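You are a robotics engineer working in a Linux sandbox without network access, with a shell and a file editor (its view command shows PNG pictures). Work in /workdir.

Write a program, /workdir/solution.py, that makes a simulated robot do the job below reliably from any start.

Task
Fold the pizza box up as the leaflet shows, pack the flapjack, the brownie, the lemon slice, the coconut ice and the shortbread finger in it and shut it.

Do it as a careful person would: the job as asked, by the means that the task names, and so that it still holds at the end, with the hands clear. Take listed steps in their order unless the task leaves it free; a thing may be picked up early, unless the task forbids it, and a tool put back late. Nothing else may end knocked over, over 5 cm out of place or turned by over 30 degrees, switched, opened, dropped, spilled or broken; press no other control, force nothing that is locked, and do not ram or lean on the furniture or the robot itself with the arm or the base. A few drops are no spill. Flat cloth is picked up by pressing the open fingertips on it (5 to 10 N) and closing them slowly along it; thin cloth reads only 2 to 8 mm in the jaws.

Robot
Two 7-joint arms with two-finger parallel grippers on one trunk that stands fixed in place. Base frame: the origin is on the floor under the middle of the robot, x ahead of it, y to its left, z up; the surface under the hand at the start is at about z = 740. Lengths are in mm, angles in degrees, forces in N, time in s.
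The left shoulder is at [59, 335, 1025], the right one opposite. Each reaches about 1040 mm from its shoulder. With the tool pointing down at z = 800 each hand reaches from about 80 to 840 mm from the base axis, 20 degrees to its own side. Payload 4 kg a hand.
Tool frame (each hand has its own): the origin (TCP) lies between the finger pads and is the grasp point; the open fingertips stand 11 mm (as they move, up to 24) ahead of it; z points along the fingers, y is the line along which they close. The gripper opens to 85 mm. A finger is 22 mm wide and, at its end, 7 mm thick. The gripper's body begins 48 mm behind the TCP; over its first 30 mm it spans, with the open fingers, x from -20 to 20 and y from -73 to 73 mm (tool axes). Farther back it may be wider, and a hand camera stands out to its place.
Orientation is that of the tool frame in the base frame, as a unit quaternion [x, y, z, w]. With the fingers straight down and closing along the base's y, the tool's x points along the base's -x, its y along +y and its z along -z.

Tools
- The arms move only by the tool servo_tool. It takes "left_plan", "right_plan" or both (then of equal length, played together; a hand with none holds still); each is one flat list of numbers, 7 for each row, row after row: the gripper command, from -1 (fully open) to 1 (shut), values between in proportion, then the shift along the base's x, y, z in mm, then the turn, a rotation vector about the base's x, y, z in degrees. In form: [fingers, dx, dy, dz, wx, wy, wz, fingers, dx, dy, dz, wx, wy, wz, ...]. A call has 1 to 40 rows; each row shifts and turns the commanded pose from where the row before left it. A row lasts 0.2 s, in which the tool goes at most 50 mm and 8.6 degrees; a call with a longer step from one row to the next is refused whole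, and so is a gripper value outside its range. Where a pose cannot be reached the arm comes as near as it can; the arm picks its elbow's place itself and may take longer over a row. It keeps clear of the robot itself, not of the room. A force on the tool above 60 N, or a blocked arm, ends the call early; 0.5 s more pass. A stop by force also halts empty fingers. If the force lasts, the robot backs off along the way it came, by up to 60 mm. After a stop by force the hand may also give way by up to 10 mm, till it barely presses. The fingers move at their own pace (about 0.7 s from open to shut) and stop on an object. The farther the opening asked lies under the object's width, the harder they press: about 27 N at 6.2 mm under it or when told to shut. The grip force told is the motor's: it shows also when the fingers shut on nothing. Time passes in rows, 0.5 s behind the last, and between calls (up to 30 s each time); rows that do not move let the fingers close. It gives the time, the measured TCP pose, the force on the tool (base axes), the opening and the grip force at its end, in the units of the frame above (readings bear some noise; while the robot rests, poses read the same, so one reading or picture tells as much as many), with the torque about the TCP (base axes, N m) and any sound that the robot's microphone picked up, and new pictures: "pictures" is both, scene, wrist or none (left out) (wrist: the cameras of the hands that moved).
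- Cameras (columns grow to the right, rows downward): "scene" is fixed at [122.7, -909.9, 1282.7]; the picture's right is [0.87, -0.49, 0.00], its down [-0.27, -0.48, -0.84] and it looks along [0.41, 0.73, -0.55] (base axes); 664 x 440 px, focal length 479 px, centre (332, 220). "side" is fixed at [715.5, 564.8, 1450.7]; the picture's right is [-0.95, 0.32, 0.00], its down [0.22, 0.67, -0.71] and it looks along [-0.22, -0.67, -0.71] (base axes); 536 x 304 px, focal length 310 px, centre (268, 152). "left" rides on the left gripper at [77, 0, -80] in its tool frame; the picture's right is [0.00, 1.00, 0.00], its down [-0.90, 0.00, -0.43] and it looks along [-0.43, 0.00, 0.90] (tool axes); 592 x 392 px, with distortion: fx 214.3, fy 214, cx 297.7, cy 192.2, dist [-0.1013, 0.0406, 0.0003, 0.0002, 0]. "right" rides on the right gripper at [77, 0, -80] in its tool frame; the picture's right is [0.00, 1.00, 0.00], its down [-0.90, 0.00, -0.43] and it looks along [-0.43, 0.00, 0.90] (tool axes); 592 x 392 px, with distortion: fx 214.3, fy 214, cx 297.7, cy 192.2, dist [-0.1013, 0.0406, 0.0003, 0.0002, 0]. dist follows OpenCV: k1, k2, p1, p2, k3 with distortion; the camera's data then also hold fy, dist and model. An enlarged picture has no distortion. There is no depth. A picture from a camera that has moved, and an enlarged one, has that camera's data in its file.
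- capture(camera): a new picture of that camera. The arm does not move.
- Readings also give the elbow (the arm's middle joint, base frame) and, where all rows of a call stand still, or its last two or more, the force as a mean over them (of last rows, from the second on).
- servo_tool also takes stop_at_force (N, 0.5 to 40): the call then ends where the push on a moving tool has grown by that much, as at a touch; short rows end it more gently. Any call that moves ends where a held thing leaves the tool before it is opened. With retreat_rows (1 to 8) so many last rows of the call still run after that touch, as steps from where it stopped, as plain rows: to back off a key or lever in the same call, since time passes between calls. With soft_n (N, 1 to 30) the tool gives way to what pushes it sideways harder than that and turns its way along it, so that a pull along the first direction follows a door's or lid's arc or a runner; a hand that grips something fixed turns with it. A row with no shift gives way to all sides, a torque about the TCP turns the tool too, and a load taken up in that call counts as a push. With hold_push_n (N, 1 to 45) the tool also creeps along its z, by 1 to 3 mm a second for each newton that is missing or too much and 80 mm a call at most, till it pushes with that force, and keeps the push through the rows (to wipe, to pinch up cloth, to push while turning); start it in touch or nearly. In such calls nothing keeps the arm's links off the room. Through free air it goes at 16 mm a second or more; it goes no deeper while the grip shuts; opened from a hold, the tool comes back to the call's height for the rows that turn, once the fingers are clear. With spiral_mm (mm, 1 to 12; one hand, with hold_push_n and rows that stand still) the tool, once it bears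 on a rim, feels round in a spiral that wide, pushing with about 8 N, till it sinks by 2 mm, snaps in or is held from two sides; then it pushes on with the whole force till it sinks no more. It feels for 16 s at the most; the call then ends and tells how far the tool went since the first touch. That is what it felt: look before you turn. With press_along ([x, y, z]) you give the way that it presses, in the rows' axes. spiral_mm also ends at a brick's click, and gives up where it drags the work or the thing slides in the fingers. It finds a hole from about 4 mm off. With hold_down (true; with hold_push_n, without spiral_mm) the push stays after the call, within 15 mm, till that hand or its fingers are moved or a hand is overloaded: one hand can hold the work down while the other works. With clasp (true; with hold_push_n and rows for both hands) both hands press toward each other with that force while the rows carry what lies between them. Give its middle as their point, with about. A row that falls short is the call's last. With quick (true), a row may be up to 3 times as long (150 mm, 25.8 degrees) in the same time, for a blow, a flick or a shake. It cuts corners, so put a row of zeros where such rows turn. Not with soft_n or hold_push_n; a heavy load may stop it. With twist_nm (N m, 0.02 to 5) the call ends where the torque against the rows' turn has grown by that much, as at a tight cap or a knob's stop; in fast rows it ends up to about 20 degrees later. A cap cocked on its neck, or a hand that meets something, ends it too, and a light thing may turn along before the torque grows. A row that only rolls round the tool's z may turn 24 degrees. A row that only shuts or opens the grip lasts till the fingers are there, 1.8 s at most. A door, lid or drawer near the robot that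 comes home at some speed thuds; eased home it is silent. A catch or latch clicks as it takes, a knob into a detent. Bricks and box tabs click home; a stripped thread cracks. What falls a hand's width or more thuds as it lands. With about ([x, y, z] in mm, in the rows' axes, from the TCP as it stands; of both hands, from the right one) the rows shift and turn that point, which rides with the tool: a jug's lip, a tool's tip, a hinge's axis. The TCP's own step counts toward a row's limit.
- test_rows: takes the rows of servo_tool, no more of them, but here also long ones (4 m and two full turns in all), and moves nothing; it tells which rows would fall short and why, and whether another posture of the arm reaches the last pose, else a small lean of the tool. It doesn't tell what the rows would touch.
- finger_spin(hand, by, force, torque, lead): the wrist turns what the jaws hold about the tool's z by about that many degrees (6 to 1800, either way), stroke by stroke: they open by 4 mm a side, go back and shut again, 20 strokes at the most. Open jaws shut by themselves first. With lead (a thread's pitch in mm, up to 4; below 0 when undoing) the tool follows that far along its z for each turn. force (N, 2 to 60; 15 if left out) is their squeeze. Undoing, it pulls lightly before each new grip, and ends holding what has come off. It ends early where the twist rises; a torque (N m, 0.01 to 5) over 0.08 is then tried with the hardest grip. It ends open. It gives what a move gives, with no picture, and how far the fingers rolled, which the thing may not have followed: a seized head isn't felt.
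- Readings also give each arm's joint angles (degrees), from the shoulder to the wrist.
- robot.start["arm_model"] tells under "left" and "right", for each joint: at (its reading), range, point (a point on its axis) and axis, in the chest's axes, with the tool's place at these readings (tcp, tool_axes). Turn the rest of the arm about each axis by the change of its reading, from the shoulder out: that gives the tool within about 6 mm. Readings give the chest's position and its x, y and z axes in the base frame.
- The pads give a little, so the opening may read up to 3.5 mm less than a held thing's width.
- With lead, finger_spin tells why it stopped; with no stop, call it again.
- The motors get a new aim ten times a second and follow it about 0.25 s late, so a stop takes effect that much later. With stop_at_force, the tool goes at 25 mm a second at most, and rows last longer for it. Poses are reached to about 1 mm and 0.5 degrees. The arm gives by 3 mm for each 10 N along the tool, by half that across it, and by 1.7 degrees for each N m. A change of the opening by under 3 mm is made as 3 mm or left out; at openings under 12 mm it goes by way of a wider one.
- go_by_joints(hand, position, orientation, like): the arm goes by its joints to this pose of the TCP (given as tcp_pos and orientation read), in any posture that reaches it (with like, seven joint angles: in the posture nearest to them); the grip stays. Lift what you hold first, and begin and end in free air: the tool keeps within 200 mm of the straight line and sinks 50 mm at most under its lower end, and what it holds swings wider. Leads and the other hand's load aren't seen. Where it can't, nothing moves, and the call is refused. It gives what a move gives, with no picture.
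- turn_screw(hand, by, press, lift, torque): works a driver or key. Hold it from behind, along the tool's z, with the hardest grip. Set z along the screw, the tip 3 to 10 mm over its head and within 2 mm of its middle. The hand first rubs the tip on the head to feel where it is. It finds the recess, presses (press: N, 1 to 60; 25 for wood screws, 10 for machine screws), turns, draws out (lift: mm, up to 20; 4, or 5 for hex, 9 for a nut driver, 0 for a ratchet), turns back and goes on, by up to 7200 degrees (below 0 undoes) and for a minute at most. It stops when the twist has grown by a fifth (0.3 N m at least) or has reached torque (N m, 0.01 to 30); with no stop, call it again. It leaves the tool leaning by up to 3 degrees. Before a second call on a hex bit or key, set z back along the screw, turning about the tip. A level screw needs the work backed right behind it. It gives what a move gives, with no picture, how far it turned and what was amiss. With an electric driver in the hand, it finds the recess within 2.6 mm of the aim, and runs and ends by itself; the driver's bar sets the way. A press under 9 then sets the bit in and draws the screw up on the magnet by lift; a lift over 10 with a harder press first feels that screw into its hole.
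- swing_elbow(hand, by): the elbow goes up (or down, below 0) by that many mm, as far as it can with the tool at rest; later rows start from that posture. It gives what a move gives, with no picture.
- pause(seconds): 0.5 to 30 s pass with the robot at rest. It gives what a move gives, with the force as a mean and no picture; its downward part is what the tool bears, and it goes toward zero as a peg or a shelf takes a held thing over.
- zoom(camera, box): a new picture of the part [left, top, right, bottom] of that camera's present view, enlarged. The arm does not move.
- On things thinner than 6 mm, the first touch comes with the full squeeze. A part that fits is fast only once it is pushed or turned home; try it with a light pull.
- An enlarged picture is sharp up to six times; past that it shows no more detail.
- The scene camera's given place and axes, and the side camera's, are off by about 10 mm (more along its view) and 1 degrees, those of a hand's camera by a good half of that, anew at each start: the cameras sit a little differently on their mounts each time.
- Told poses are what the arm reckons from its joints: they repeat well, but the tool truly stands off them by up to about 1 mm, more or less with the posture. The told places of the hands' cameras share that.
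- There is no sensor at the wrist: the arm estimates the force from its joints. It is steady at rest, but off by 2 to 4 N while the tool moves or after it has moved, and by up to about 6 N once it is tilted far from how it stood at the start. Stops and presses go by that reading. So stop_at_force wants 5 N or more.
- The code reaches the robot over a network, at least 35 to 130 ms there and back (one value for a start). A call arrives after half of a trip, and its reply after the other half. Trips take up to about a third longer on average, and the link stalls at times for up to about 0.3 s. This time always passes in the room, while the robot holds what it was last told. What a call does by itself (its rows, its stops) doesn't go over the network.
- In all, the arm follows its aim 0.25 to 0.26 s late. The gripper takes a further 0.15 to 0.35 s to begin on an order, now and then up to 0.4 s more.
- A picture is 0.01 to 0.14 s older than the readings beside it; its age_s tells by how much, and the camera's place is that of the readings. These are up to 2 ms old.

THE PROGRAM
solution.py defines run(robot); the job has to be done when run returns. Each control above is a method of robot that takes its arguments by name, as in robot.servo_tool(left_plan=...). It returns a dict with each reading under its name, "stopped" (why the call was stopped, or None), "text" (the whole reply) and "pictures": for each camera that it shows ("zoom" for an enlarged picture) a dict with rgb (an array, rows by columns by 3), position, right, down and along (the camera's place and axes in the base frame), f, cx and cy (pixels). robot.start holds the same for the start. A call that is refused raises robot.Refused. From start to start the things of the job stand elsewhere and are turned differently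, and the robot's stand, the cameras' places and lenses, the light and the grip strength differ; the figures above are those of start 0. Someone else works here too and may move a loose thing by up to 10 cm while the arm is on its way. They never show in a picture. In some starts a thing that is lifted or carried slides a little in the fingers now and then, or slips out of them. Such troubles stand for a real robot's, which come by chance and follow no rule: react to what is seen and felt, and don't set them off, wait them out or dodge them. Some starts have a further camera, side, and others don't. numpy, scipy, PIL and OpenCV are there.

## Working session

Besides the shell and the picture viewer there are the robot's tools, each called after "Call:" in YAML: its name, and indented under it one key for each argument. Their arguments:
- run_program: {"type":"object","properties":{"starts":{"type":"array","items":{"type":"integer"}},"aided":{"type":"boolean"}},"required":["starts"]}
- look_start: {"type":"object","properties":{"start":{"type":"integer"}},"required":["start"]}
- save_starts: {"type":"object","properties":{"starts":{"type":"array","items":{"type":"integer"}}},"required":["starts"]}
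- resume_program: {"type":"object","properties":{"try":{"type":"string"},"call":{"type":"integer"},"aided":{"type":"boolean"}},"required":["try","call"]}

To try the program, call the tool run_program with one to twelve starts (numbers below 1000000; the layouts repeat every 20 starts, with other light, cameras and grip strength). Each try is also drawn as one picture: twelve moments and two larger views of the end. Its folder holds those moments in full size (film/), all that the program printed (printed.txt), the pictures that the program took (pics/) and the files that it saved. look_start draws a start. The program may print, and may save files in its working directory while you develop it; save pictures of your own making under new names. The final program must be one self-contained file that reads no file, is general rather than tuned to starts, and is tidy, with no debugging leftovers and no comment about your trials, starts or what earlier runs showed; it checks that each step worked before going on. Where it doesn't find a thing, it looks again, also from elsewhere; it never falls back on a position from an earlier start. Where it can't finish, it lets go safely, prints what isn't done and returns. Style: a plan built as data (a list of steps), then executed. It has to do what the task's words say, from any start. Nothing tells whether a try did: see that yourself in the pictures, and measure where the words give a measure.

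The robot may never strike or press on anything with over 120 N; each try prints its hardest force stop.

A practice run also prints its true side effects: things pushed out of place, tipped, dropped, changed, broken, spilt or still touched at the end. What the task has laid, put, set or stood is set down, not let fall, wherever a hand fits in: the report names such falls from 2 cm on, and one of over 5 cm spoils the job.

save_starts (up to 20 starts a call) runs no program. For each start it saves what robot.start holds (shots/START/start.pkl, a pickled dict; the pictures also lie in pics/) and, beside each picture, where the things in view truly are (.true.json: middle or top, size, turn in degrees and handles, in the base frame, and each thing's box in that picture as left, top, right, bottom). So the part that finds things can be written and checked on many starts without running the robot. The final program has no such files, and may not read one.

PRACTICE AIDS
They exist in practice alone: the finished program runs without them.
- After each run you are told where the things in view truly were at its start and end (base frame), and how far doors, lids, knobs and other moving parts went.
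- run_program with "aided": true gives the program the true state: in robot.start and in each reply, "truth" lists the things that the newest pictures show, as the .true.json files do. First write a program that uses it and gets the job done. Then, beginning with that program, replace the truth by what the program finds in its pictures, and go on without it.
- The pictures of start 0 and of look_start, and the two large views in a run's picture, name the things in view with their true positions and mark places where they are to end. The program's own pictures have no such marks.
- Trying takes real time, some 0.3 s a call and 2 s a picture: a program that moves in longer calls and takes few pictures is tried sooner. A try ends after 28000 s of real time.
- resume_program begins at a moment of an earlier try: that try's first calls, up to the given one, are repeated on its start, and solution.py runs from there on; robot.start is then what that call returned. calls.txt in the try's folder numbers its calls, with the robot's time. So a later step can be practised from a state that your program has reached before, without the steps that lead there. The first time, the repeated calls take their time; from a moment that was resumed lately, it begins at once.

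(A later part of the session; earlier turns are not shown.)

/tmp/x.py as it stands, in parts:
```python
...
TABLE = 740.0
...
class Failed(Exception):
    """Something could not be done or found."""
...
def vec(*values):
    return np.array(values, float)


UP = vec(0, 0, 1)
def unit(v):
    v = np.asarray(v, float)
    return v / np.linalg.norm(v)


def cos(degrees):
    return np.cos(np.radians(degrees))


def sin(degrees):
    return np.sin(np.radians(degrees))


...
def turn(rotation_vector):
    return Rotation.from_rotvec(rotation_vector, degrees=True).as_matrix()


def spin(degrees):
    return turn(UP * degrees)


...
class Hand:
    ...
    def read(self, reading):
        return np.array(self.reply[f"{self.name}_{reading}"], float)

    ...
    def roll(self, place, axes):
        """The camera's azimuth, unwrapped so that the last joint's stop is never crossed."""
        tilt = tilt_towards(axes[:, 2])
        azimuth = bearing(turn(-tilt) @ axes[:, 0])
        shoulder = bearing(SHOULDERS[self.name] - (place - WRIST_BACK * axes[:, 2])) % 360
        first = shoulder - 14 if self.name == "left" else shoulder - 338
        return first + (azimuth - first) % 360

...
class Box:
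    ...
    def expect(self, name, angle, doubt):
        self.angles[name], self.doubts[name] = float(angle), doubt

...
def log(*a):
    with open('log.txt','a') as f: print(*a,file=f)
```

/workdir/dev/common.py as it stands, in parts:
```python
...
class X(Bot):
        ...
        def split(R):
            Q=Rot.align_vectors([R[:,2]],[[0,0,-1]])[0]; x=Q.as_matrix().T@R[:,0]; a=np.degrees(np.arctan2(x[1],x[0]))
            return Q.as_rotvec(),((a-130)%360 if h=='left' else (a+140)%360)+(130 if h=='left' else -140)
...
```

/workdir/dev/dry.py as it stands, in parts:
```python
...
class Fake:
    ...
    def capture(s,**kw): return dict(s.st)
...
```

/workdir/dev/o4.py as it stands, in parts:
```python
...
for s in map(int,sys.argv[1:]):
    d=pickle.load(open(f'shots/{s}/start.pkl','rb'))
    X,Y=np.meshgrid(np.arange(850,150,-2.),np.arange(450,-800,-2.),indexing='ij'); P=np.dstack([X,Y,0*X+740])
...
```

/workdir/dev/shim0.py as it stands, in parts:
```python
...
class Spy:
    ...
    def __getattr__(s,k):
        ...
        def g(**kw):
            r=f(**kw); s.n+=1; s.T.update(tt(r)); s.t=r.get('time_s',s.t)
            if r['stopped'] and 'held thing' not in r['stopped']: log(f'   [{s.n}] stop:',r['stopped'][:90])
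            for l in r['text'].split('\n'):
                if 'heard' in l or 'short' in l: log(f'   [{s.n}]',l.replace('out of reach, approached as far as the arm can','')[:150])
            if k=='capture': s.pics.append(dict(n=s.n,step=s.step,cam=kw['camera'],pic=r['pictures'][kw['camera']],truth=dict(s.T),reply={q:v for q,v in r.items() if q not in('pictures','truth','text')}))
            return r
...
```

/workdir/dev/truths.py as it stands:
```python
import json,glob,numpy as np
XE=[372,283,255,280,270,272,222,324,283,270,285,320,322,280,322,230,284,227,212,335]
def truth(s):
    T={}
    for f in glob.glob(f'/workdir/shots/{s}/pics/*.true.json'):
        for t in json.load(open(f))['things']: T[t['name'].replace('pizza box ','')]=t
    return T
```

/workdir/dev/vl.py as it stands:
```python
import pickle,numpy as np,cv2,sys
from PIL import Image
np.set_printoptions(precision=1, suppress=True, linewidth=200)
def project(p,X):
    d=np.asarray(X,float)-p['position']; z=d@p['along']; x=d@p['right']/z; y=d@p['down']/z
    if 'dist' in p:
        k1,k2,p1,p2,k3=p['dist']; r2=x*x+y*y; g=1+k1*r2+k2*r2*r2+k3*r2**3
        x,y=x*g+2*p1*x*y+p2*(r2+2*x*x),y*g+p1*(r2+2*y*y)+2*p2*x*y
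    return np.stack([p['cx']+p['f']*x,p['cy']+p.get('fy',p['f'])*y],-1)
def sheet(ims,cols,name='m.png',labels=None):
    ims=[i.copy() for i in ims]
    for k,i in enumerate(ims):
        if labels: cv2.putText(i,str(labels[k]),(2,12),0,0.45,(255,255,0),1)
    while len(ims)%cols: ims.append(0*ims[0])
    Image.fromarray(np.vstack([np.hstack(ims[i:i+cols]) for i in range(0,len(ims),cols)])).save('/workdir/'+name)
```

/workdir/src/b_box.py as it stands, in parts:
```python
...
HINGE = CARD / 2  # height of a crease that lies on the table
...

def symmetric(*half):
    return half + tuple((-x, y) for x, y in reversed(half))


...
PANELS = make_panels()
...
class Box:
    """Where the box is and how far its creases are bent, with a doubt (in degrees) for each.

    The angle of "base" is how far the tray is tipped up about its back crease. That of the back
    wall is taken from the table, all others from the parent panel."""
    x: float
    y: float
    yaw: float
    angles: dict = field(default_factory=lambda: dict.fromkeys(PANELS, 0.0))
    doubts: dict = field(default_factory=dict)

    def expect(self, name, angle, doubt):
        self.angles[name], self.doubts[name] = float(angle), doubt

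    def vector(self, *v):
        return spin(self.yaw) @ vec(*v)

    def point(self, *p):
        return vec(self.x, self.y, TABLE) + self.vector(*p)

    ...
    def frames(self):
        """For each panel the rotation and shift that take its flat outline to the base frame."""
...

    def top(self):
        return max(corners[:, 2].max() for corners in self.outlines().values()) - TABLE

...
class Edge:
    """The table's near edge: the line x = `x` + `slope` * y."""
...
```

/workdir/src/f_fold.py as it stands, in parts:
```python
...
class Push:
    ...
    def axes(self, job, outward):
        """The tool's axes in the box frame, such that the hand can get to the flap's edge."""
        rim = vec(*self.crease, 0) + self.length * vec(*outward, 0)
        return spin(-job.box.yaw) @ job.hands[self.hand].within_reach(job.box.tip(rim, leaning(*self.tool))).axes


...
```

View /workdir/m.png

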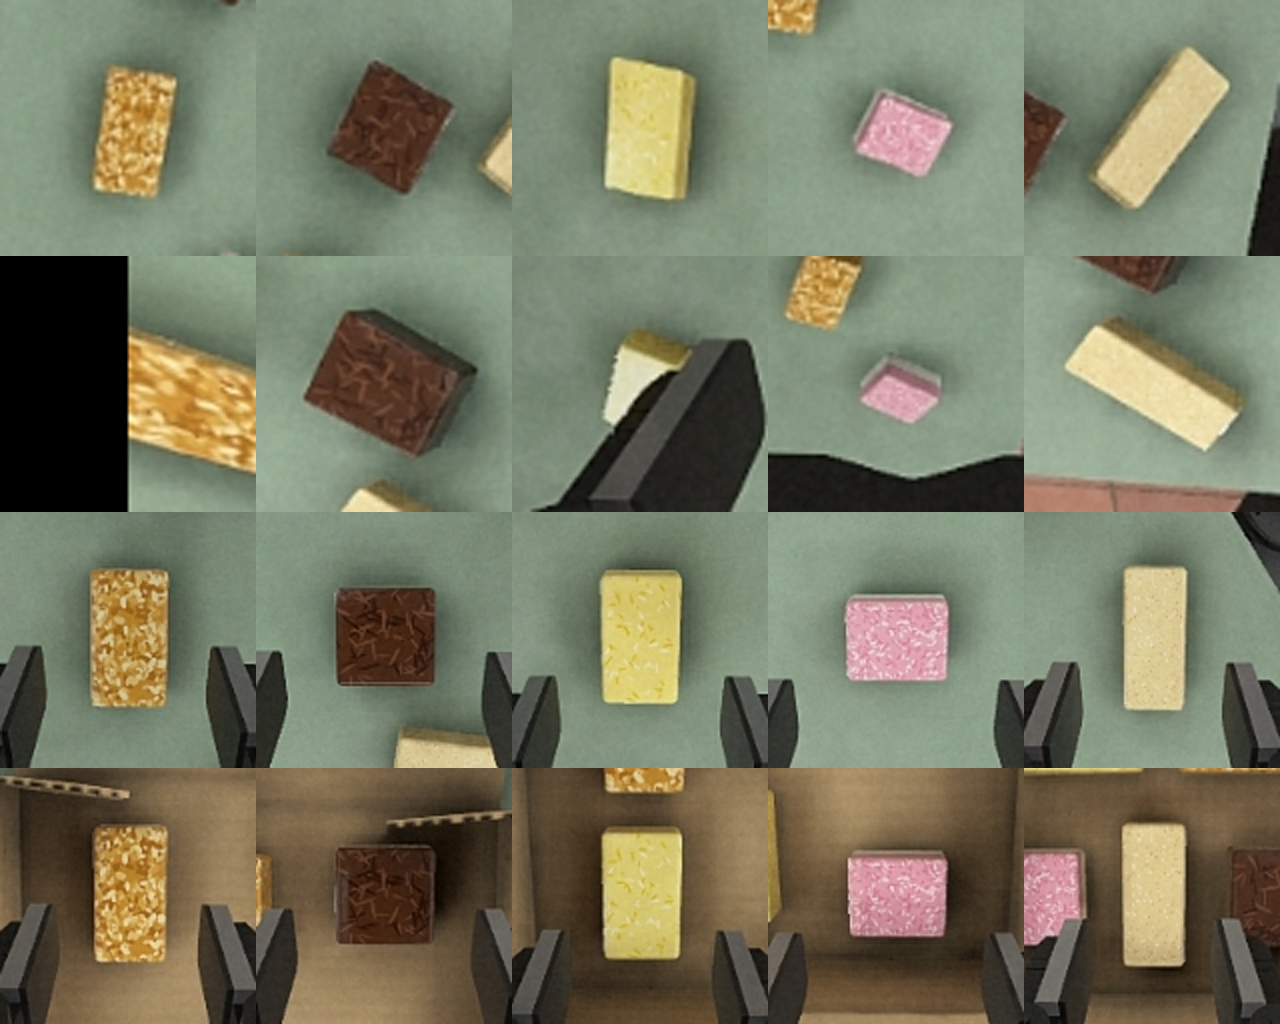

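```bash
cd /workdir; cat > /tmp/v.py <<'E'
import sys; sys.path.insert(0,'dev')
from vl import *
from truths import truth,XE
print(set().union(*[truth(s).keys() for s in range(20)]))
ims=[]
for s in (4,6,15,17,18,16,0,8):
    S=pickle.load(open(f'shots/{s}/start.pkl','rb')); p=S['pictures']['right']
    X,Y=np.meshgrid(np.arange(1000,100,-3.),np.arange(400,-900,-3.),indexing='ij')
    P=np.stack([X,Y,0*X+740],-1); out=[]
    for c in ('left','right'):
        uv=project(S['pictures'][c],P).astype(np.float32); out.append(cv2.remap(S['pictures'][c]['rgb'],uv,None,1))
    im=np.where((Y>0)[...,None],out[0],out[1]); im=np.ascontiguousarray(im)
    for x in range(200,1000,100): cv2.line(im,(0,(1000-x)//3),(8,(1000-x)//3),(255,0,0)); cv2.putText(im,str(x),(10,(1000-x)//3+4),0,0.35,(255,0,0))
    ims.append(im)
sheet(ims,4,labels=[4,6,15,17,18,16,0,8])
E
python3 /tmp/v.py
```

```text
{'inside', 'right back ear', 'coconut ice', 'pizza box', 'left side', 'front wall', 'lemon slice', 'inner wall', 'brownie', 'right lid wing', 'lid', 'left lid wing', 'shortbread finger', 'left back ear', 'right front ear', 'box leaflet', 'left front ear', 'right side', 'back wall', 'wall top', 'flapjack'}
```

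View /workdir/m.png

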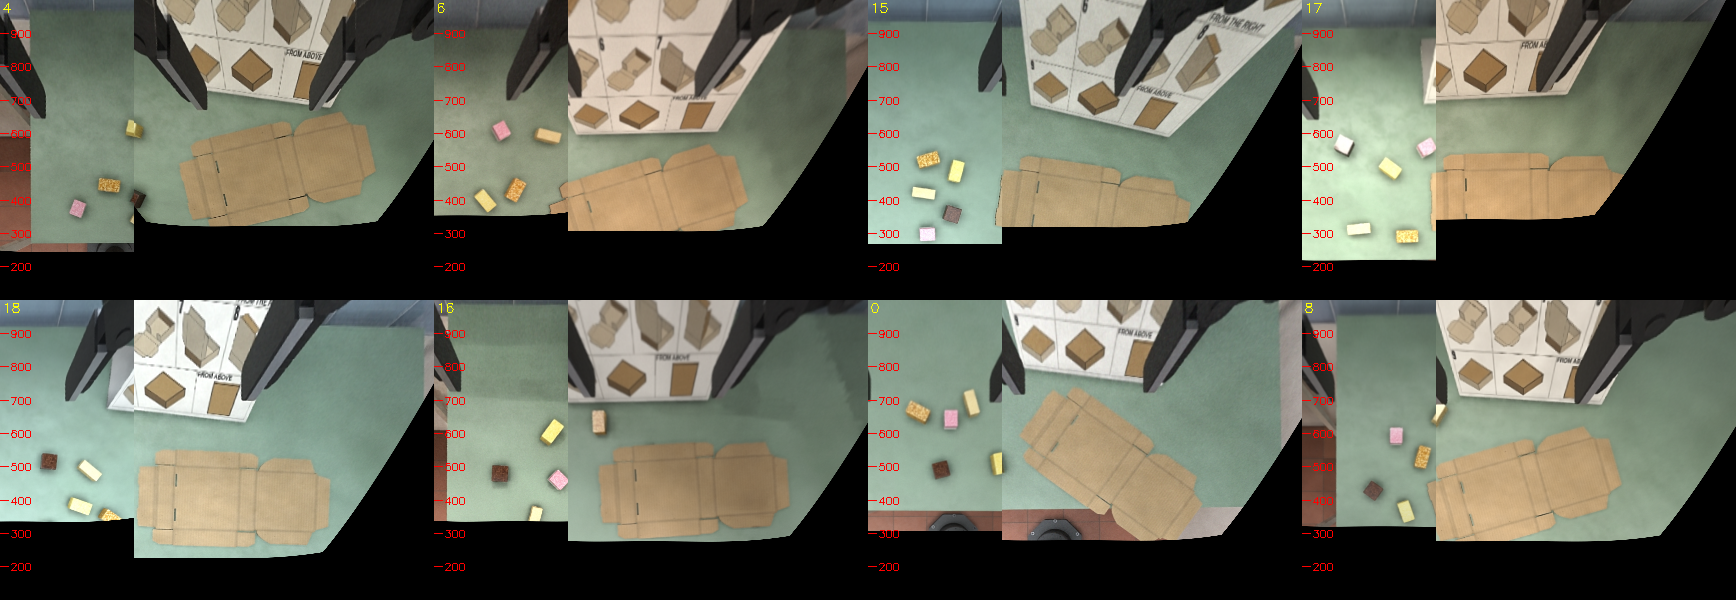

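```bash
cd /workdir; cat > /tmp/v.py <<'E'
import sys; sys.path.insert(0,'dev')
from truths import truth,XE
for s in (0,4,6,15,17,18): print(s,truth(s).get('box leaflet'))
E
python3 /tmp/v.py
cat > src/c_sight.py <<'E'


# ---------------------------------------------------------------------------------------------
# Seeing. A colour is (log red/green, log green/blue, log brightness), less that of the table top.
# ---------------------------------------------------------------------------------------------

GREY = vec(0.14, -0.12)  # the tint of the robot, and of anything else without a colour
MOUNT_DOUBTS = (0.7, 0.7, 0.7, 6, 6, 6)  # of a camera's turn and shift on its mount


def sample(image, pixels):
    """An image's values at these pixels; zero outside of it."""
    flat = pixels.reshape(-1, 2).astype(np.float32)
    values = cv2.remap(image, np.resize(flat, (len(flat) // 1024 + 1, 1024, 2)), None, cv2.INTER_LINEAR)
    return values.reshape(-1, *image.shape[2:])[:len(flat)].reshape(*pixels.shape[:-1], *image.shape[2:])


def ramp(values, low, high):
    return np.clip((values - low) / (high - low), 0, 1)


def climb(score, start, spans, rounds=3):
    """The values round `start` that score best, by ever finer grids."""
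    best, spans = vec(*start), vec(*spans)
    grid = np.array(list(itertools.product(np.linspace(-1, 1, 11), repeat=len(best))))
    for _ in range(rounds):
        tried = best + grid * spans
        best, spans = tried[np.argmax(score(tried))], 0.25 * spans
    return best


def placed(points, poses):
    """Points of a thing's own frame in the base frame, for each of its poses (x, y, yaw)."""
    x, y, yaw = poses.T[..., None]
    ahead, aside, up = points.T
    return np.stack(np.broadcast_arrays(x + cos(yaw) * ahead - sin(yaw) * aside,
                                        y + sin(yaw) * ahead + cos(yaw) * aside, TABLE + up), -1)


class Eye:
    """A hand's camera, with how it truly sits on its mount and how the table looks to it."""

    def __init__(self, robot, hand):
        self.robot, self.name = robot, hand.name
        self.mount, self.table = np.zeros(6), None

    def view(self):
        return View(self, self.robot.capture(camera=self.name)["pictures"][self.name])


class View:
    """A picture without its distortion, with maps of where it shows card and what lies behind card."""

    def __init__(self, eye, picture):
        self.eye, self.position = eye, vec(*picture["position"])
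        self.axes = np.column_stack([picture["right"], picture["down"], picture["along"]])
        self.lens = np.array([[picture["f"], 0, picture["cx"]], [0, picture.get("fy", picture["f"]), picture["cy"]], UP])
        rgb = cv2.undistort(picture["rgb"].astype(np.float32), self.lens, vec(*picture.get("dist", np.zeros(5))))
        red, green, blue = np.moveaxis(np.log(cv2.GaussianBlur(rgb, (0, 0), 0.6) + 6), -1, 0)
        colour = np.dstack([red - green, green - blue, (red + green + blue) / 3])
        lit = ramp(np.exp(colour[..., 2]), 22, 36)
        if eye.table is None:
            greenness = lit * (colour[..., 1] - 2 * colour[..., 0])
            eye.table = np.median(colour[greenness > np.percentile(greenness, 96) - 0.1], axis=0)
        self.colour = colour - eye.table
        warm, yellow = np.moveaxis(self.colour[..., :2] - GREY, -1, 0)
        hue, vivid = np.degrees(np.arctan2(warm, yellow)), lit * ramp(np.hypot(warm, yellow), 0.06, 0.13)
        self.table = vivid * ramp(hue, -110, -90) * ramp(-hue, -6, 14)
        floor = vivid * ramp(hue, 40, 54) * ramp(-hue, -110, -90)
        self.card = (vivid * ramp(hue, -14, 6) * ramp(-hue, -54, -40) - self.table - floor).astype(np.float32)

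    def local(self, points):
        rotation, shift = np.split(self.eye.mount, 2)
        return ((points - self.position) @ self.axes - shift) @ turn(rotation)

    def project(self, points):
        local = self.local(points)
        return (local[..., :2] / np.maximum(local[..., 2:], 1)) @ self.lens[:2, :2] + self.lens[:2, 2]

    def hulls(self, solids):
        """For each convex solid in front of the camera, its corners' numbers and pixels round its outline."""
        corners = np.concatenate(solids)
        pixels, depths = self.project(corners).astype(np.float32), self.local(corners)[:, 2]
        for numbers in np.split(np.arange(len(corners)), np.cumsum([len(solid) for solid in solids])[:-1]):
            if depths[numbers].min() > 15:
                ring = numbers[cv2.convexHull(pixels[numbers], returnPoints=False).ravel()]
                yield ring, pixels[ring]

    def coverage(self, solids):
        """How much more card than background these solids cover, in pixels."""
        mask = np.zeros(self.card.shape, np.uint8)
        for _, hull in self.hulls(solids):
            cv2.fillConvexPoly(mask, np.round(16 * hull).astype(np.int32), 1, shift=4)
        return float(self.card[mask > 0].sum())

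    def outline(self, solids):
        """Points along the solids' joint outline, as blends of their corners, and its outward normals."""
        corners, hulls = np.concatenate(solids), list(self.hulls(solids))
        blends, normals = [np.zeros((0, len(corners)))], [np.zeros((0, 2))]
        for ring, hull in hulls:
            for first, second, (right, down) in zip(ring, np.roll(ring, -1), np.roll(hull, -1, 0) - hull):
                count = int(np.linalg.norm(corners[second] - corners[first]) / 5)
                blend = np.zeros((count, len(corners)))
                blend[:, second] = (np.arange(count) + 0.5) / max(count, 1)
                blend[:, first] = 1 - blend[:, second]
                blends.append(blend)
                normals.append(np.tile(unit([down, -right]), (count, 1)))
        blends, normals = np.concatenate(blends), np.concatenate(normals)
        pixels = self.project(blends @ corners)
        free = np.all((pixels > 4) & (pixels < vec(*self.card.shape[::-1]) - 5), axis=1)
        for (_, hull), beyond in itertools.product(hulls, (0.2, 3)):
            sides, offsets = np.roll(hull, -1, 0) - hull, (pixels + beyond * normals)[:, None] - hull
            free &= np.any(sides[:, 0] * offsets[..., 1] < sides[:, 1] * offsets[..., 0], axis=1)
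        return blends[free], normals[free]

    def rim(self, pixels, normals, reach):
        """How far out along each normal the card ends, and how clearly."""
        offsets = np.arange(-reach - 2.25, reach + 2.5, 0.5)
        profiles = sample(self.card, pixels[:, None] + offsets[:, None] * normals[:, None])
        sums = np.pad(np.cumsum(profiles, axis=1), ((0, 0), (1, 0)))
        falls = (2 * sums[:, 5:-5] - sums[:, :-10] - sums[:, 10:]) / 10
        middles = offsets[4:-5] + 0.25
        best = np.argmax(falls - 0.15 * (middles / reach) ** 2, axis=1)
        near = np.maximum(falls - 0.6 * falls[np.arange(len(best)), best, None], 1e-6)
        near *= np.abs(middles - middles[best, None]) < 2.1
        return near @ middles / near.sum(axis=1), ramp(falls[np.arange(len(best)), best], 0.45, 0.7)


def fit_box(box, views, eyes=(), reaches=(9, 6, 4, 3, 3)):
    """Adjust the box's place and angles, and these eyes' mounts, till its outline lies on that of the card.

    Returns how many points of the outline then do, and what share they are of those that tell."""
    names = [name for name in PANELS if box.doubts[name]]
    doubts = vec(30, 30, 10, *(box.doubts[name] for name in names), *MOUNT_DOUBTS * len(eyes))
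    first = values = vec(box.x, box.y, box.yaw, *(box.angles[name] for name in names), *np.zeros(6 * len(eyes)))

    def adopt(values):
        box.x, box.y, box.yaw = values[:3]
        box.angles.update(zip(names, values[3:]))
        for eye, mount in zip(eyes, values[3 + len(names):].reshape(-1, 6)):
            eye.mount = mount
        return box.solids()

    for reach in reaches:
        solids = adopt(values)
        outlines = [view.outline(solids) for view in views]

        def pixels(solids):
            return [view.project(blends @ np.concatenate(solids)) for view, (blends, _) in zip(views, outlines)]

        before, normals = pixels(solids), [normals for _, normals in outlines]
        errors, clear = np.hstack([view.rim(*where, reach) for view, *where in zip(views, before, normals)])
        slopes = np.array([np.sum((np.vstack(pixels(adopt(values + 0.1 * nudge))) - np.vstack(before))
                                  * np.vstack(normals), axis=1) / 0.1 for nudge in np.eye(len(values))])
        step = np.zeros(len(values))
        for _ in range(4):
            weighted = slopes * 0.25 * clear / (1 + ((errors - step @ slopes) / (reach / 3)) ** 2)
            step = np.linalg.solve(weighted @ slopes.T + np.diag(doubts ** -2.0),
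                                   weighted @ errors + (first - values) / doubts ** 2)
        values = values + step
    adopt(values)
    on_rim = float(clear @ (np.abs(errors) < 1.6))
    astray = sum(np.sum((sample(view.card, where + 3 * out) > 0.5) | (sample(view.card, where - 3 * out) < -0.5))
                 for view, where, out in zip(views, before, normals))
    return on_rim, on_rim / max(on_rim + astray, 1)


def search_box(box, views, span, swing):
    """Move the box, by up to `span` and `swing`, to where it covers card and no background."""
    points = np.vstack([0.85 * corners + 0.15 * corners.mean(axis=0) for corners in box.outlines().values()]
                       + [(corners + np.roll(corners, 1, 0) + corners.mean(axis=0)) / 3
                          for corners in box.outlines().values()])
    points = (points - box.point(0, 0, 0)) @ spin(box.yaw)

    def score(poses):
        seen = [sample(view.card, view.project(placed(points, poses))) for view in views]
        return sum(np.minimum(card, 0.5 * card).sum(axis=1) for card in seen)

    box.x, box.y, box.yaw = climb(score, (box.x, box.y, box.yaw), (span, span, swing))


def scan_creases(box, views):
    """Give each crease that is in doubt the angle at which its panels best cover the card."""
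    for name in PANELS:
        if box.doubts[name] >= 10:
            expected = box.angles[name]
            angles = np.arange(-12, 125, 2 if name in ("base", "back wall", "lid") else 4)
            scores = [sum(view.coverage(replace(box, angles={**box.angles, name: angle}).solids()) for view in views)
                      for angle in angles]
            box.angles[name] = float(angles[np.argmax(scores - 25 * np.log1p(((angles - expected) / box.doubts[name]) ** 2))])


def locate_box(box, views):
    """Update the box from these views. Tells whether it was seen; if not, it stays as it was."""
    fits = []
    for span, swing in ((0, 0), (40, 8), (130, 35)):
        trial = replace(box, angles=dict(box.angles))
        if span:
            search_box(trial, views, span, swing)
        scan_creases(trial, views)
        fits.append((*fit_box(trial, views), trial))
        if fits[-1][0] > 40 and fits[-1][1] > 0.85:
            break
    count, share, best = max(fits, key=lambda fit: fit[0] * fit[1])
    if count < 40 or share < 0.7:
        return False
    box.x, box.y, box.yaw, box.angles = best.x, best.y, best.yaw, best.angles
    box.doubts = {name: min(doubt, 4) for name, doubt in box.doubts.items()}
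    return True


def locate_edge(views, y):
    """The table's near edge, as seen beside this y."""
    along = y + np.arange(-350, 351, 10.0)

    def score(lines):
        total = 0
        for inset in (-30, -12, -4, -1.5, 1.5, 4, 12, 30):
            x = lines[:, :1] + lines[:, 1:] * (along - y) + inset
            points = np.stack(np.broadcast_arrays(x, along, TABLE), -1)
            total += np.sign(inset) * sum(sample(view.table, view.project(points)).sum(axis=1) for view in views)
        return total

    x, slope = climb(score, (290, 0), (140, 0.15), rounds=4)
    if score(np.array([[x, slope]]))[0] < 60:
        raise Failed("the table's edge is not to be seen")
    return Edge(x - slope * y, slope)
E
python3 - <<'E'
import re
p='/workdir/src/b_box.py'; s=open(p).read()
s=s.replace('''    doubts: dict = field(default_factory=dict)
''','''    doubts: dict = field(default_factory=lambda: dict.fromkeys(PANELS, 0.0))
''')
s=s.replace('''    def top(self):''','''    def solids(self):
        """The corners of each panel as a slab of card."""
        return [np.vstack([np.pad(PANELS[name].outline, ((0, 0), (0, 1))) + face * UP for face in (-HINGE, HINGE)])
                @ axes.T + origin for name, (axes, origin) in self.frames().items()]

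    def top(self):''')
s=s.replace('''symmetric(
            (90, -151.5), (86.5, -198), (67, -198), (66, -201), (36, -201), (35, -198))),''','''symmetric((90, -151.5), (86.5, -199.5))),''')
open(p,'w').write(s)
E
cat > dev/vt.py <<'E'
"""offline vision bench"""
import sys,pickle,time; sys.path.insert(0,'/workdir/dev')
from vl import sheet
exec(''.join(open(f'/workdir/src/{n}.py').read() for n in ('a_base','b_box','c_sight')))
np.set_printoptions(precision=1, suppress=True, linewidth=200)
SH={'right side':'RS','left side':'LS','right front ear':'RF','left front ear':'LF','right back ear':'RB','left back ear':'LB','front wall':'FW','wall top':'WT','inner wall':'IW','back wall':'BW','lid':'LID','right lid wing':'RW','left lid wing':'LW','lid flap':'FL','base':'B'}
def tpose(T):
    t=T['pizza box']; yaw=t['yaw']
    ys=[np.degrees(np.arctan2(*(np.array(v['axis'])[1::-1])))+o for k,o in(('back wall',0),('front wall',180),('right side',90),('left side',-90)) if (v:=T.get(k))]
    yaw+=np.mean([0]+[(y-yaw+180)%360-180 for y in ys]); c=vec(*t['centre'])+spin(yaw)@vec(0,-96.5*(1-cos(t['tilt'])),0)
    return c[0],c[1],yaw%360,t['tilt']
def tbox(T):
    b=Box(*tpose(T)[:3])
    for k in SH:
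        if k in T: b.angles[k]=T[k]['now']
    tilt=tpose(T)[3]
    if b.angles['back wall']>5: b.angles['base']=tilt; b.angles['back wall']-=tilt
    return b
class H:
    def __init__(s,n): s.name=n
def draw(view,box,scale=2,card=False):
    im=np.clip(np.exp(np.dstack([view.colour[...,2]+view.eye.table[2]+0*view.card]*3)),0,255).astype(np.uint8)
    if card: im=np.dstack([127+127*np.maximum(view.card,0),127+127*view.table,127+127*(view.card<0)*(-view.card-view.table)]).astype(np.uint8)
    elif hasattr(view,'rgb'): im=view.rgb
    im=cv2.resize(im,None,fx=scale,fy=scale,interpolation=cv2.INTER_CUBIC)
    if box:
        S=box.solids(); b,n=view.outline(S)
        for p in view.project(b@np.concatenate(S)): cv2.circle(im,tuple(int(16*((q+0.5)*scale-0.5)) for q in p),12,(0,0,255),-1,shift=4)
    return im
def mkview(eyes,p):
    v=View(eyes[p['cam']],p['pic']); v.rgb=cv2.undistort(p['pic']['rgb'],v.lens,np.array(p['pic']['dist'])); return v
E
cat > /tmp/v.py <<'E'
exec(open('/workdir/dev/vt.py').read())
ims=[]
for run in ('034_start4','037_start16','037_start18','037_start0','034_start18','034_start0'):
    D=pickle.load(open(f'runs/{run}/data.pkl','rb')); P=D['pics']
    eyes={n:Eye(None,H(n)) for n in ('left','right')}
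    P=[p for p in P if p['cam'] in eyes]
    V=[mkview(eyes,p) for p in P[:6]]
    t0=time.time()
    b=Box(460,-220,175); search_box(b,V[:2],200,60); c=vec(b.x,b.y,b.yaw); r1=fit_box(b,V[:2]); d=vec(b.x,b.y,b.yaw); r=fit_box(b,V,list(eyes.values()),(9,9,6,4,3,3))
    T=vec(*tpose(P[5]['truth'])[:3])
    print(run,c-T,d-T,vec(b.x,b.y,b.yaw)-T,np.round(r1,2),np.round(r,2),eyes['left'].mount,eyes['right'].mount,locate_edge(V,b.y),round(time.time()-t0,1))
    if len(ims)<6: ims+=[draw(V[i],b,1,True) for i in (1,4,5)]
sheet(ims,3)
E
python3 /tmp/v.py
```

```text
0 None
4 None
6 {'name': 'box leaflet', 'centre': [698.0, -231.0, 873.0], 'size': [420.0, 193.0, 265.0], 'yaw': -89.0, 'tilt': 0, 'foot_top_z': [740.0, 1005.0], 'box': [-41, 182, 143, 364]}
15 {'name': 'box leaflet', 'centre': [726.0, -317.0, 873.0], 'size': [420.0, 193.0, 265.0], 'yaw': -103.0, 'tilt': 0, 'foot_top_z': [740.0, 1005.0], 'box': [-61, 197, 162, 430]}
17 {'name': 'box leaflet', 'centre': [791.0, -171.0, 873.0], 'size': [420.0, 193.0, 265.0], 'yaw': -88.0, 'tilt': 0, 'foot_top_z': [740.0, 1005.0], 'box': [-55, 249, 257, 428]}
18 {'name': 'box leaflet', 'centre': [743.0, -140.0, 873.0], 'size': [420.0, 193.0, 265.0], 'yaw': -96.0, 'tilt': 0, 'foot_top_z': [740.0, 1005.0], 'box': [-61, 209, 180, 430]}
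034_start4 [113.  -61.5  47. ] [106.5 -55.4  46.9] [105.1 -53.8  47.1] [0.2 0. ] [7.5 0. ] [-0.1 -0.3 -0.  -2.   0.3  1.1] [ 0.2 -0.1 -0.1 -1.5 -2.6  0.6] Edge(x=np.float64(279.5436703063301), slope=np.float64(0.01078125000000002)) 0.5
037_start16 [ 0.5 -5.  -0.3] [-0.1 -0.4 -0.1] [ 0.4 -0.7 -0.1] [226.    0.9] [1163.4    1. ] [-0.4  0.1 -0.1  5.4 -7.8  8.4] [-0.3 -0.2 -0.1  2.  -3.5 -5.7] Edge(x=np.float64(271.23076404457515), slope=np.float64(-0.0028124999999999713)) 0.6
037_start18 [ 2.  -2.5  1. ] [ 5.2 -3.3  0.5] [-1.2  0.6  0.1] [91.   0.5] [1248.7    1. ] [ 0.5 -0.  -0.1 -3.7  1.  -6.2] [ 0.3 -0.6 -0.2 -3.8 -2.2  6.9] Edge(x=np.float64(218.01781737750696), slope=np.float64(-0.010781249999999985)) 0.6
037_start0 [-5.5 -3.5  1.1] [-3.2 -0.9  1.1] [0.3 0.1 0.3] [215.8   0.9] [1120.5    1. ] [ 0.5 -0.1 -0.5 -0.  -0.7  7.1] [-0.3  0.1  0.8  1.7 -5.1 -6.2] Edge(x=np.float64(372.37134246398534), slope=np.float64(0.00046875000000000215)) 0.6
034_start18 [ 2.  -2.5  1. ] [ 5.2 -4.1  0.5] [-1.1  0.7  0.1] [92.9  0.5] [1242.7    1. ] [ 0.6 -0.  -0.1 -3.7  1.1 -6.1] [ 0.3 -0.6 -0.2 -3.8 -2.2  6.9] Edge(x=np.float64(218.01896888218658), slope=np.float64(-0.010781249999999985)) 0.6
034_start0 [-5.5 -3.5  1.1] [-2.9 -1.1  1. ] [0.3 0.4 0.3] [216.6   0.9] [1124.7    1. ] [ 0.5 -0.1 -0.4  0.4 -0.4  7. ] [-0.4  0.2  0.8  0.4 -5.  -6.3] Edge(x=np.float64(372.25), slope=np.float64(1.734723475976807e-18)) 0.6
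```

View /workdir/m.png

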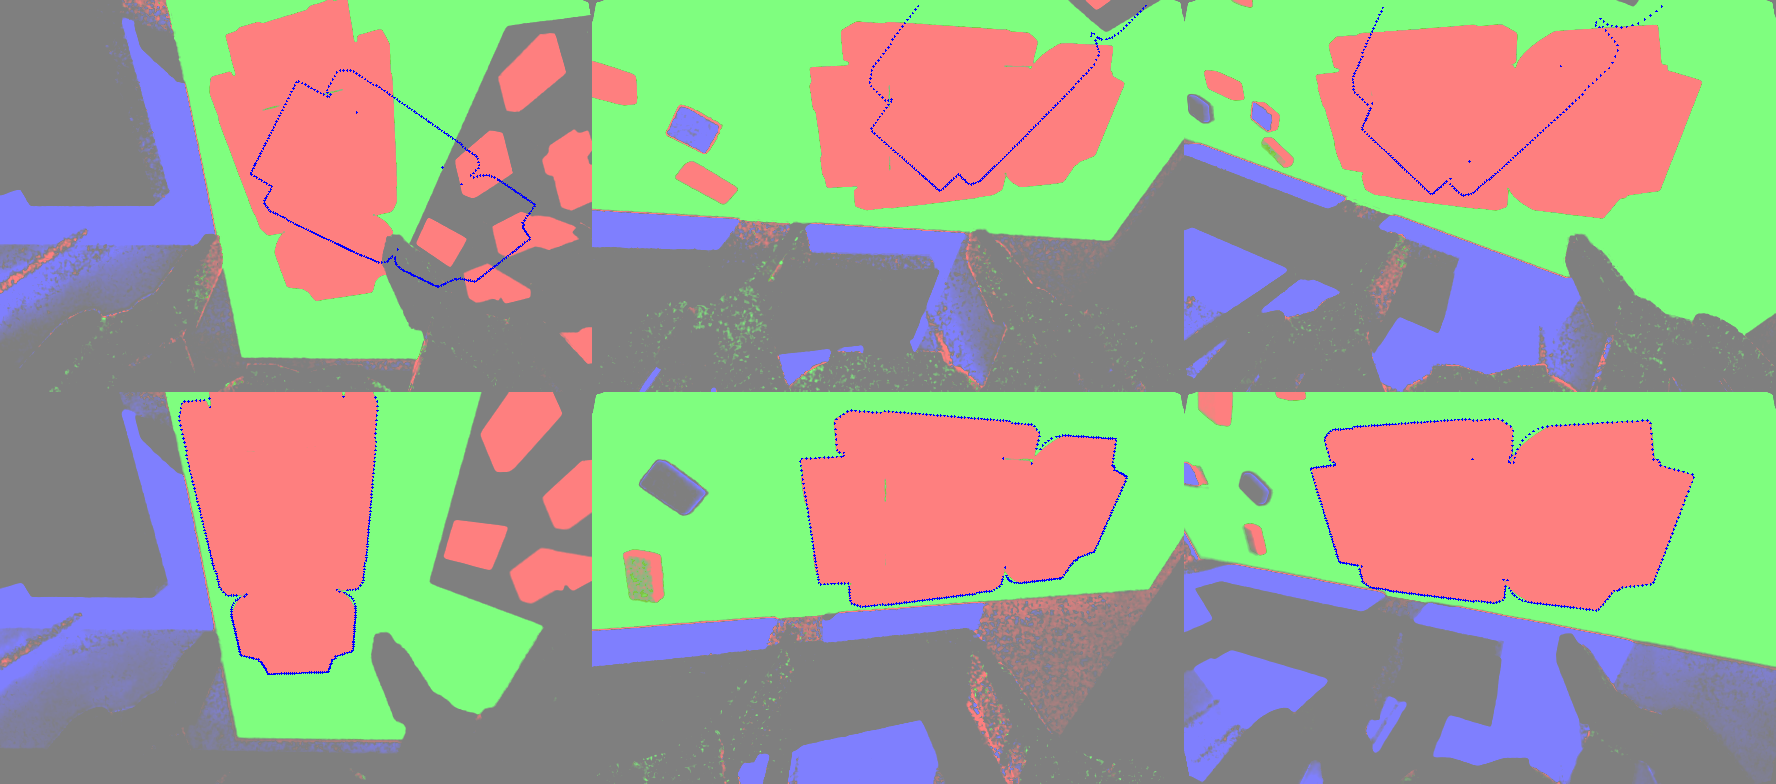

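```bash
cd /workdir
python3 - <<'E'
p='/workdir/src/c_sight.py'; s=open(p).read()
a=s.index('def search_box'); b=s.index('def scan_creases')
s=s[:a]+'''def search_box(box, views, span, swing):
    """Move the box, by up to `span` and `swing`, to where it covers card and no background."""
    points = [corners.mean(axis=0) + share * (corners + blend * (np.roll(corners, 1, 0) - corners) - corners.mean(axis=0))
              for corners in box.outlines().values() for share, blend in ((0.9, 0), (0.9, 0.5), (0.45, 0))]
    points = (np.vstack(points) - box.point(0, 0, 0)) @ spin(box.yaw)

    def score(poses):
        return sum(sample(view.card, view.project(placed(points, poses))).sum(axis=1) for view in views)

    box.x, box.y, box.yaw = climb(score, (box.x, box.y, box.yaw), (span, span, swing), count=15)


'''+s[b:]
s=s.replace('''def climb(score, start, spans, rounds=3):''','''def climb(score, start, spans, rounds=3, count=11):''').replace("np.linspace(-1, 1, 11)","np.linspace(-1, 1, count)")
open(p,'w').write(s)
E
cat > /tmp/v.py <<'E'
exec(open('/workdir/dev/vt.py').read())
for run in ('034_start4','037_start16','037_start18','037_start0'):
    D=pickle.load(open(f'runs/{run}/data.pkl','rb')); P=D['pics']
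    eyes={n:Eye(None,H(n)) for n in ('left','right')}
    P=[p for p in P if p['cam'] in eyes]
    V=[mkview(eyes,p) for p in P[:6]]
    t0=time.time()
    b=Box(460,-220,175); search_box(b,V[:2],200,50); c=vec(b.x,b.y,b.yaw); r1=fit_box(b,V[:2]); d=vec(b.x,b.y,b.yaw); r=fit_box(b,V,list(eyes.values()),(9,9,6,4,3,3))
    T=vec(*tpose(P[5]['truth'])[:3]); e=locate_edge(V,b.y)
    print(run,c-T,d-T,vec(b.x,b.y,b.yaw)-T,np.round(r1,2),np.round(r,2),eyes['left'].mount,eyes['right'].mount,round(e.x,1),round(e.slope,4),round(time.time()-t0,1))
    if len(P)<30: continue
    i=6; old=tbox(P[5]['truth'])
    while i<len(P):
        g=[P[i]]; i+=1
        if i<len(P) and P[i]['n']==g[0]['n']+1: g.append(P[i]); i+=1
        T=tbox(g[-1]['truth']); b=replace(T,x=T.x+8,y=T.y-7,yaw=T.yaw+2,angles=dict(T.angles),doubts=dict(T.doubts))
        ch=[]
        for k in PANELS:
            b.doubts[k]=4 if abs(T.angles[k])>3 else 0
            if abs(T.angles[k]-old.angles[k])>12: b.expect(k,T.angles[k]-10,15); ch.append(k)
        t0=time.time(); V=[mkview(eyes,p) for p in g]; ok=locate_box(b,V); r=fit_box(replace(b,angles=dict(b.angles)),V,reaches=(3,))
        print(i-1,''.join(p['cam'][0] for p in g),g[0]['step'][:16],'' if ok else 'LOST',vec(b.x-T.x,b.y-T.y,b.yaw-T.yaw),f'{r[0]:.0f} {r[1]:.2f}',*[f"{SH[k]}{'*'*(k in ch)}={b.angles[k]:.0f}({T.angles[k]:.0f})" for k in PANELS if k in ch or abs(b.angles[k]-T.angles[k])>4])
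        old=T
E
python3 /tmp/v.py
```

```text
034_start4 [5.9 0.3 0. ] [ 4.9  1.1 -0. ] [ 0.   0.5 -0. ] [264.   1.] [1230.    1.] [ 0.3 -0.4 -0.2  1.6  3.4 -4. ] [ 0.1 -0.3 -0.1 -2.2  2.  -0.1] 270.7 -0.0037 0.8
7 lr bring the blank   [ 0.2  0.1 -0. ] 371 0.91
8 l bring the blank   [-0.5  0.8 -0.1] 215 0.99
9 l bring the blank   [ 0.1  0.4 -0.1] 242 0.99
10 l bring the blank   [-0.6  0.3  0. ] 243 0.98
11 l bring the blank   [-0.3  0.6  0. ] 242 0.99
12 l bring the blank   [ 0.1  0.2 -0.1] 243 0.99
14 lr break the far cr  [ 0.1  0.6 -0.1] 561 0.97
16 lr break the far cr  [-0.3  0.1 -0.2] 418 0.94
17 l break the far cr LOST [ 8. -7.  2.] 5 0.02 B*=14(24) BW*=-25(-15) LS*=13(23) LW*=11(21)
19 lr raise the right   [0.1 1.2 0.7] 569 0.97 B*=0(0) BW*=0(-0)
21 lr raise the right   [ 0.1  0.7 -0. ] 328 0.99
22 l raise the right   [0.3 0.7 0.3] 234 0.99 RS*=44(46)
23 l set the right si  [-0.3  0.3 -0.1] 231 0.98 RS*=86(86)
25 lr raise the left s  [-0.1  0.5 -0.1] 570 0.97
27 lr raise the left s  [-0.1  0.9 -0.1] 372 0.93
28 r raise the left s  [0.  0.3 0. ] 249 0.93 LS*=48(48)
29 r set the left sid  [0.  1.  0.4] 264 0.92 LS*=86(87) LF*=-13(-13) LB*=-13(-13)
30 r fold the back ea  [ 0.3  0.2 -0.2] 258 0.91 RB*=72(82) LB*=73(83)
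32 lr fold the front e  [ 0.   0.4 -0.2] 569 0.96
34 lr fold the front e  [ 0.2  0.3 -0.2] 296 0.98
35 l fold the front e  [ 0.3  0.2 -0.1] 219 1.00 RF*=65(83) LF*=71(83)
36 l slide the front   [ 0.1 -0.4  0.4] 208 0.99
37 l slide the front   [0.2 0.5 0.3] 208 1.00
38 l slide the front   [-0.2  0.4 -0.1] 216 0.98
39 l slide the front   [-0.1 -0.   0.1] 190 0.97
40 l raise the front   [ 0.5 -0.2  0. ] 196 1.00 FW*=48(48) WT*=28(28)
41 l roll the inner w  [ 0.5 -0.6 -0.1] 177 0.93 FW*=77(90) WT*=72(81) IW*=88(98)
43 lr slide the lid's   [-0.5 -0.1  0.1] 485 0.98
45 lr slide the lid's   [-0.2 -0.3 -0. ] 332 0.97
46 r slide the lid's   [-0.   1.   0.2] 237 0.98
47 r slide the lid's   [0.2 0.6 0.1] 230 0.97
48 r slide the lid's   [-0.7  0.1  0.1] 230 0.98
49 r press the back e  [-0.7  0.8 -0. ] 226 0.98 RB*=85(96) LB*=88(97)
50 r raise the back w LOST [ 8. -7.  2.] 4 0.02
52 lr fold the left wi LOST [ 8. -7.  2.] 17 0.03
54 lr fold the left wi  [ 0.5  0.8 -0.1] 279 0.93 BW*=22(22)
55 r fold the left wi  [-1.2  0.3  0.2] 204 1.00 B*=20(20) BW*=-1(-0) LW*=52(53)
56 r fold the right w  [-0.3  0.7  0.2] 203 1.00 RW*=59(56)
57 r raise the lid's   [-0.5  0.3  0.3] 199 0.99 FL*=52(51)
58 r fold the lid's f  [-0.4  0.5  0.3] 194 0.98 FL*=98(103)
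60 lr slide the box ba  [-0.   0.6  0. ] 416 0.98 B*=1(0) BW*=20(20)
62 lr slide the box ba  [-0.1  0.4  0. ] 274 0.97
63 r slide the box ba  [ 0.4  0.2 -0.6] 189 0.98
64 r slide the box ba  [-0.3  0.2 -0.7] 199 0.96
65 r slide the box ba  [-0.5 -0.2 -0.5] 211 0.92
66 r slide the box ba  [ 0.3  0.3 -0.3] 218 0.95
67 r slide the box ba  [0.1 0.1 0. ] 230 0.95
69 lr pack the flapjac  [-0.3  0.6  0.2] 481 0.98
70 l pack the flapjac LOST [ 8. -7.  2.] 0 0.00
71 l pack the flapjac LOST [ 8. -7.  2.] 2 0.02
72 l pack the brownie  [ 0.4 -0.9  0.4] 82 1.00
73 l pack the brownie  [-0.4  0.3  0.5] 73 0.88
74 l pack the lemon s LOST [ 8. -7.  2.] 0 0.00
75 l pack the lemon s  [-0.6 -0.5  0.3] 96 0.89
76 l pack the coconut LOST [ 8. -7.  2.] 0 0.00
77 l pack the coconut  [-0.2  1.2  0.2] 90 0.99
78 l pack the shortbr  [ 0.1 -0.6  0.3] 69 1.00
79 l pack the shortbr  [ 0.3 -0.2  0.3] 103 0.96
81 lr shut the lid  [-0.2  0.5  0.3] 365 0.98
037_start16 [  0.9 -10.7  -0.1] [-0.1 -0.5 -0.1] [ 0.4 -0.7 -0.1] [226.    0.9] [1163.5    1. ] [-0.4  0.1 -0.1  5.4 -7.8  8.4] [-0.3 -0.2 -0.1  2.  -3.5 -5.7] 271.2 -0.0028 0.7
7 lr bring the blank   [ 0.4 -0.8 -0.1] 349 0.88
9 lr bring the blank   [ 0.9 -0.7 -0.3] 538 0.95
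11 lr break the far cr  [ 0.4 -0.6 -0.4] 422 0.94
13 lr break the far cr  [ 0.4 -0.4  0.1] 520 0.95 LS*=16(15) LW*=22(15)
15 lr set the blank ba  [-0.2 -0.3  0. ] 301 0.88
17 lr set the blank ba  [ 0.6 -1.2 -0.4] 538 0.93
19 lr raise the right   [ 0.5 -0.8 -0.3] 312 0.95
20 l raise the right   [ 0.4  0.4 -0.4] 230 0.97 RS*=48(49)
21 l set the right si  [ 1.2 -0.2 -0.3] 222 0.94 RS*=82(86)
23 lr raise the left s  [ 1.2 -0.8 -0.3] 547 0.94
25 lr raise the left s  [ 1.2 -0.6 -0.3] 364 0.90
26 r raise the left s  [ 0.2 -1.1 -0.2] 243 0.95 LS*=47(46)
27 r set the left sid  [ 0.2 -0.6 -0.1] 227 0.95 LS*=86(87) LF*=17(-13) LB*=-13(-13)
28 r fold the back ea  [ 0.1 -1.3 -0.1] 256 0.90 RB*=72(81) LB*=72(82)
30 lr fold the front e  [ 0.4 -0.6 -0.2] 553 0.92
32 lr fold the front e  [ 0.3 -0.1 -0.1] 286 0.96
33 l fold the front e  [ 0.7 -0.1 -0. ] 222 0.98 RF*=69(82) LF*=79(84)
35 lr bring the front   [ 0.7 -0.4 -0. ] 527 0.96
37 lr bring the front   [ 0.6 -0.3 -0.1] 298 0.86
39 lr bring the front   [ 0.3 -0.5 -0.1] 486 0.93
41 lr raise the front   [ 0.2 -0.2 -0.1] 268 0.95
42 l raise the front   [ 0.5 -0.   0. ] 216 0.94 FW*=46(48) WT*=30(28)
43 l roll the inner w  [ 0.7 -0.   0.1] 181 0.96 FW*=89(89) WT*=72(84) IW*=84(95)
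45 lr bring the lid's   [ 0.6 -0.6  0.1] 458 0.93
47 lr bring the lid's   [ 0.3 -1.3  0.1] 342 0.97
49 lr bring the lid's   [ 0.5  0.  -0. ] 467 0.94
51 lr press the back e  [ 0.3 -0.4 -0. ] 358 0.96
52 r press the back e  [-0.  -1.6  0.1] 220 0.97 RB*=89(97) LB*=88(97)
53 r raise the back w LOST [ 8. -7.  2.] 12 0.05
55 lr fold the left wi LOST [ 8. -7.  2.] 22 0.04
57 lr fold the left wi  [ 0.3 -0.  -0. ] 254 0.92 BW*=31(31)
58 r fold the left wi  [-0.  -1.  -0.2] 205 0.99 B*=22(22) BW*=-1(0) LW*=57(57)
59 r fold the right w  [-0.2  0.2  0.1] 199 0.98 RW*=61(54)
037_start18 [ 3.4 -5.7  0.8] [ 5.4 -8.   0.3] [-1.2  0.6  0.1] [171.4   0.7] [1240.7    1. ] [ 0.6 -0.  -0.1 -3.7  1.  -6.2] [ 0.3 -0.6 -0.2 -3.8 -2.2  6.9] 218.0 -0.0108 0.7
037_start0 [-54.4 -73.5   1.5] [-29.5 -39.    1. ] [0.3 0.1 0.3] [92.   0.4] [1117.6    1. ] [ 0.5 -0.1 -0.5 -0.  -0.7  7.1] [-0.3  0.1  0.8  1.7 -5.1 -6.2] 372.2 0.0 0.7
```

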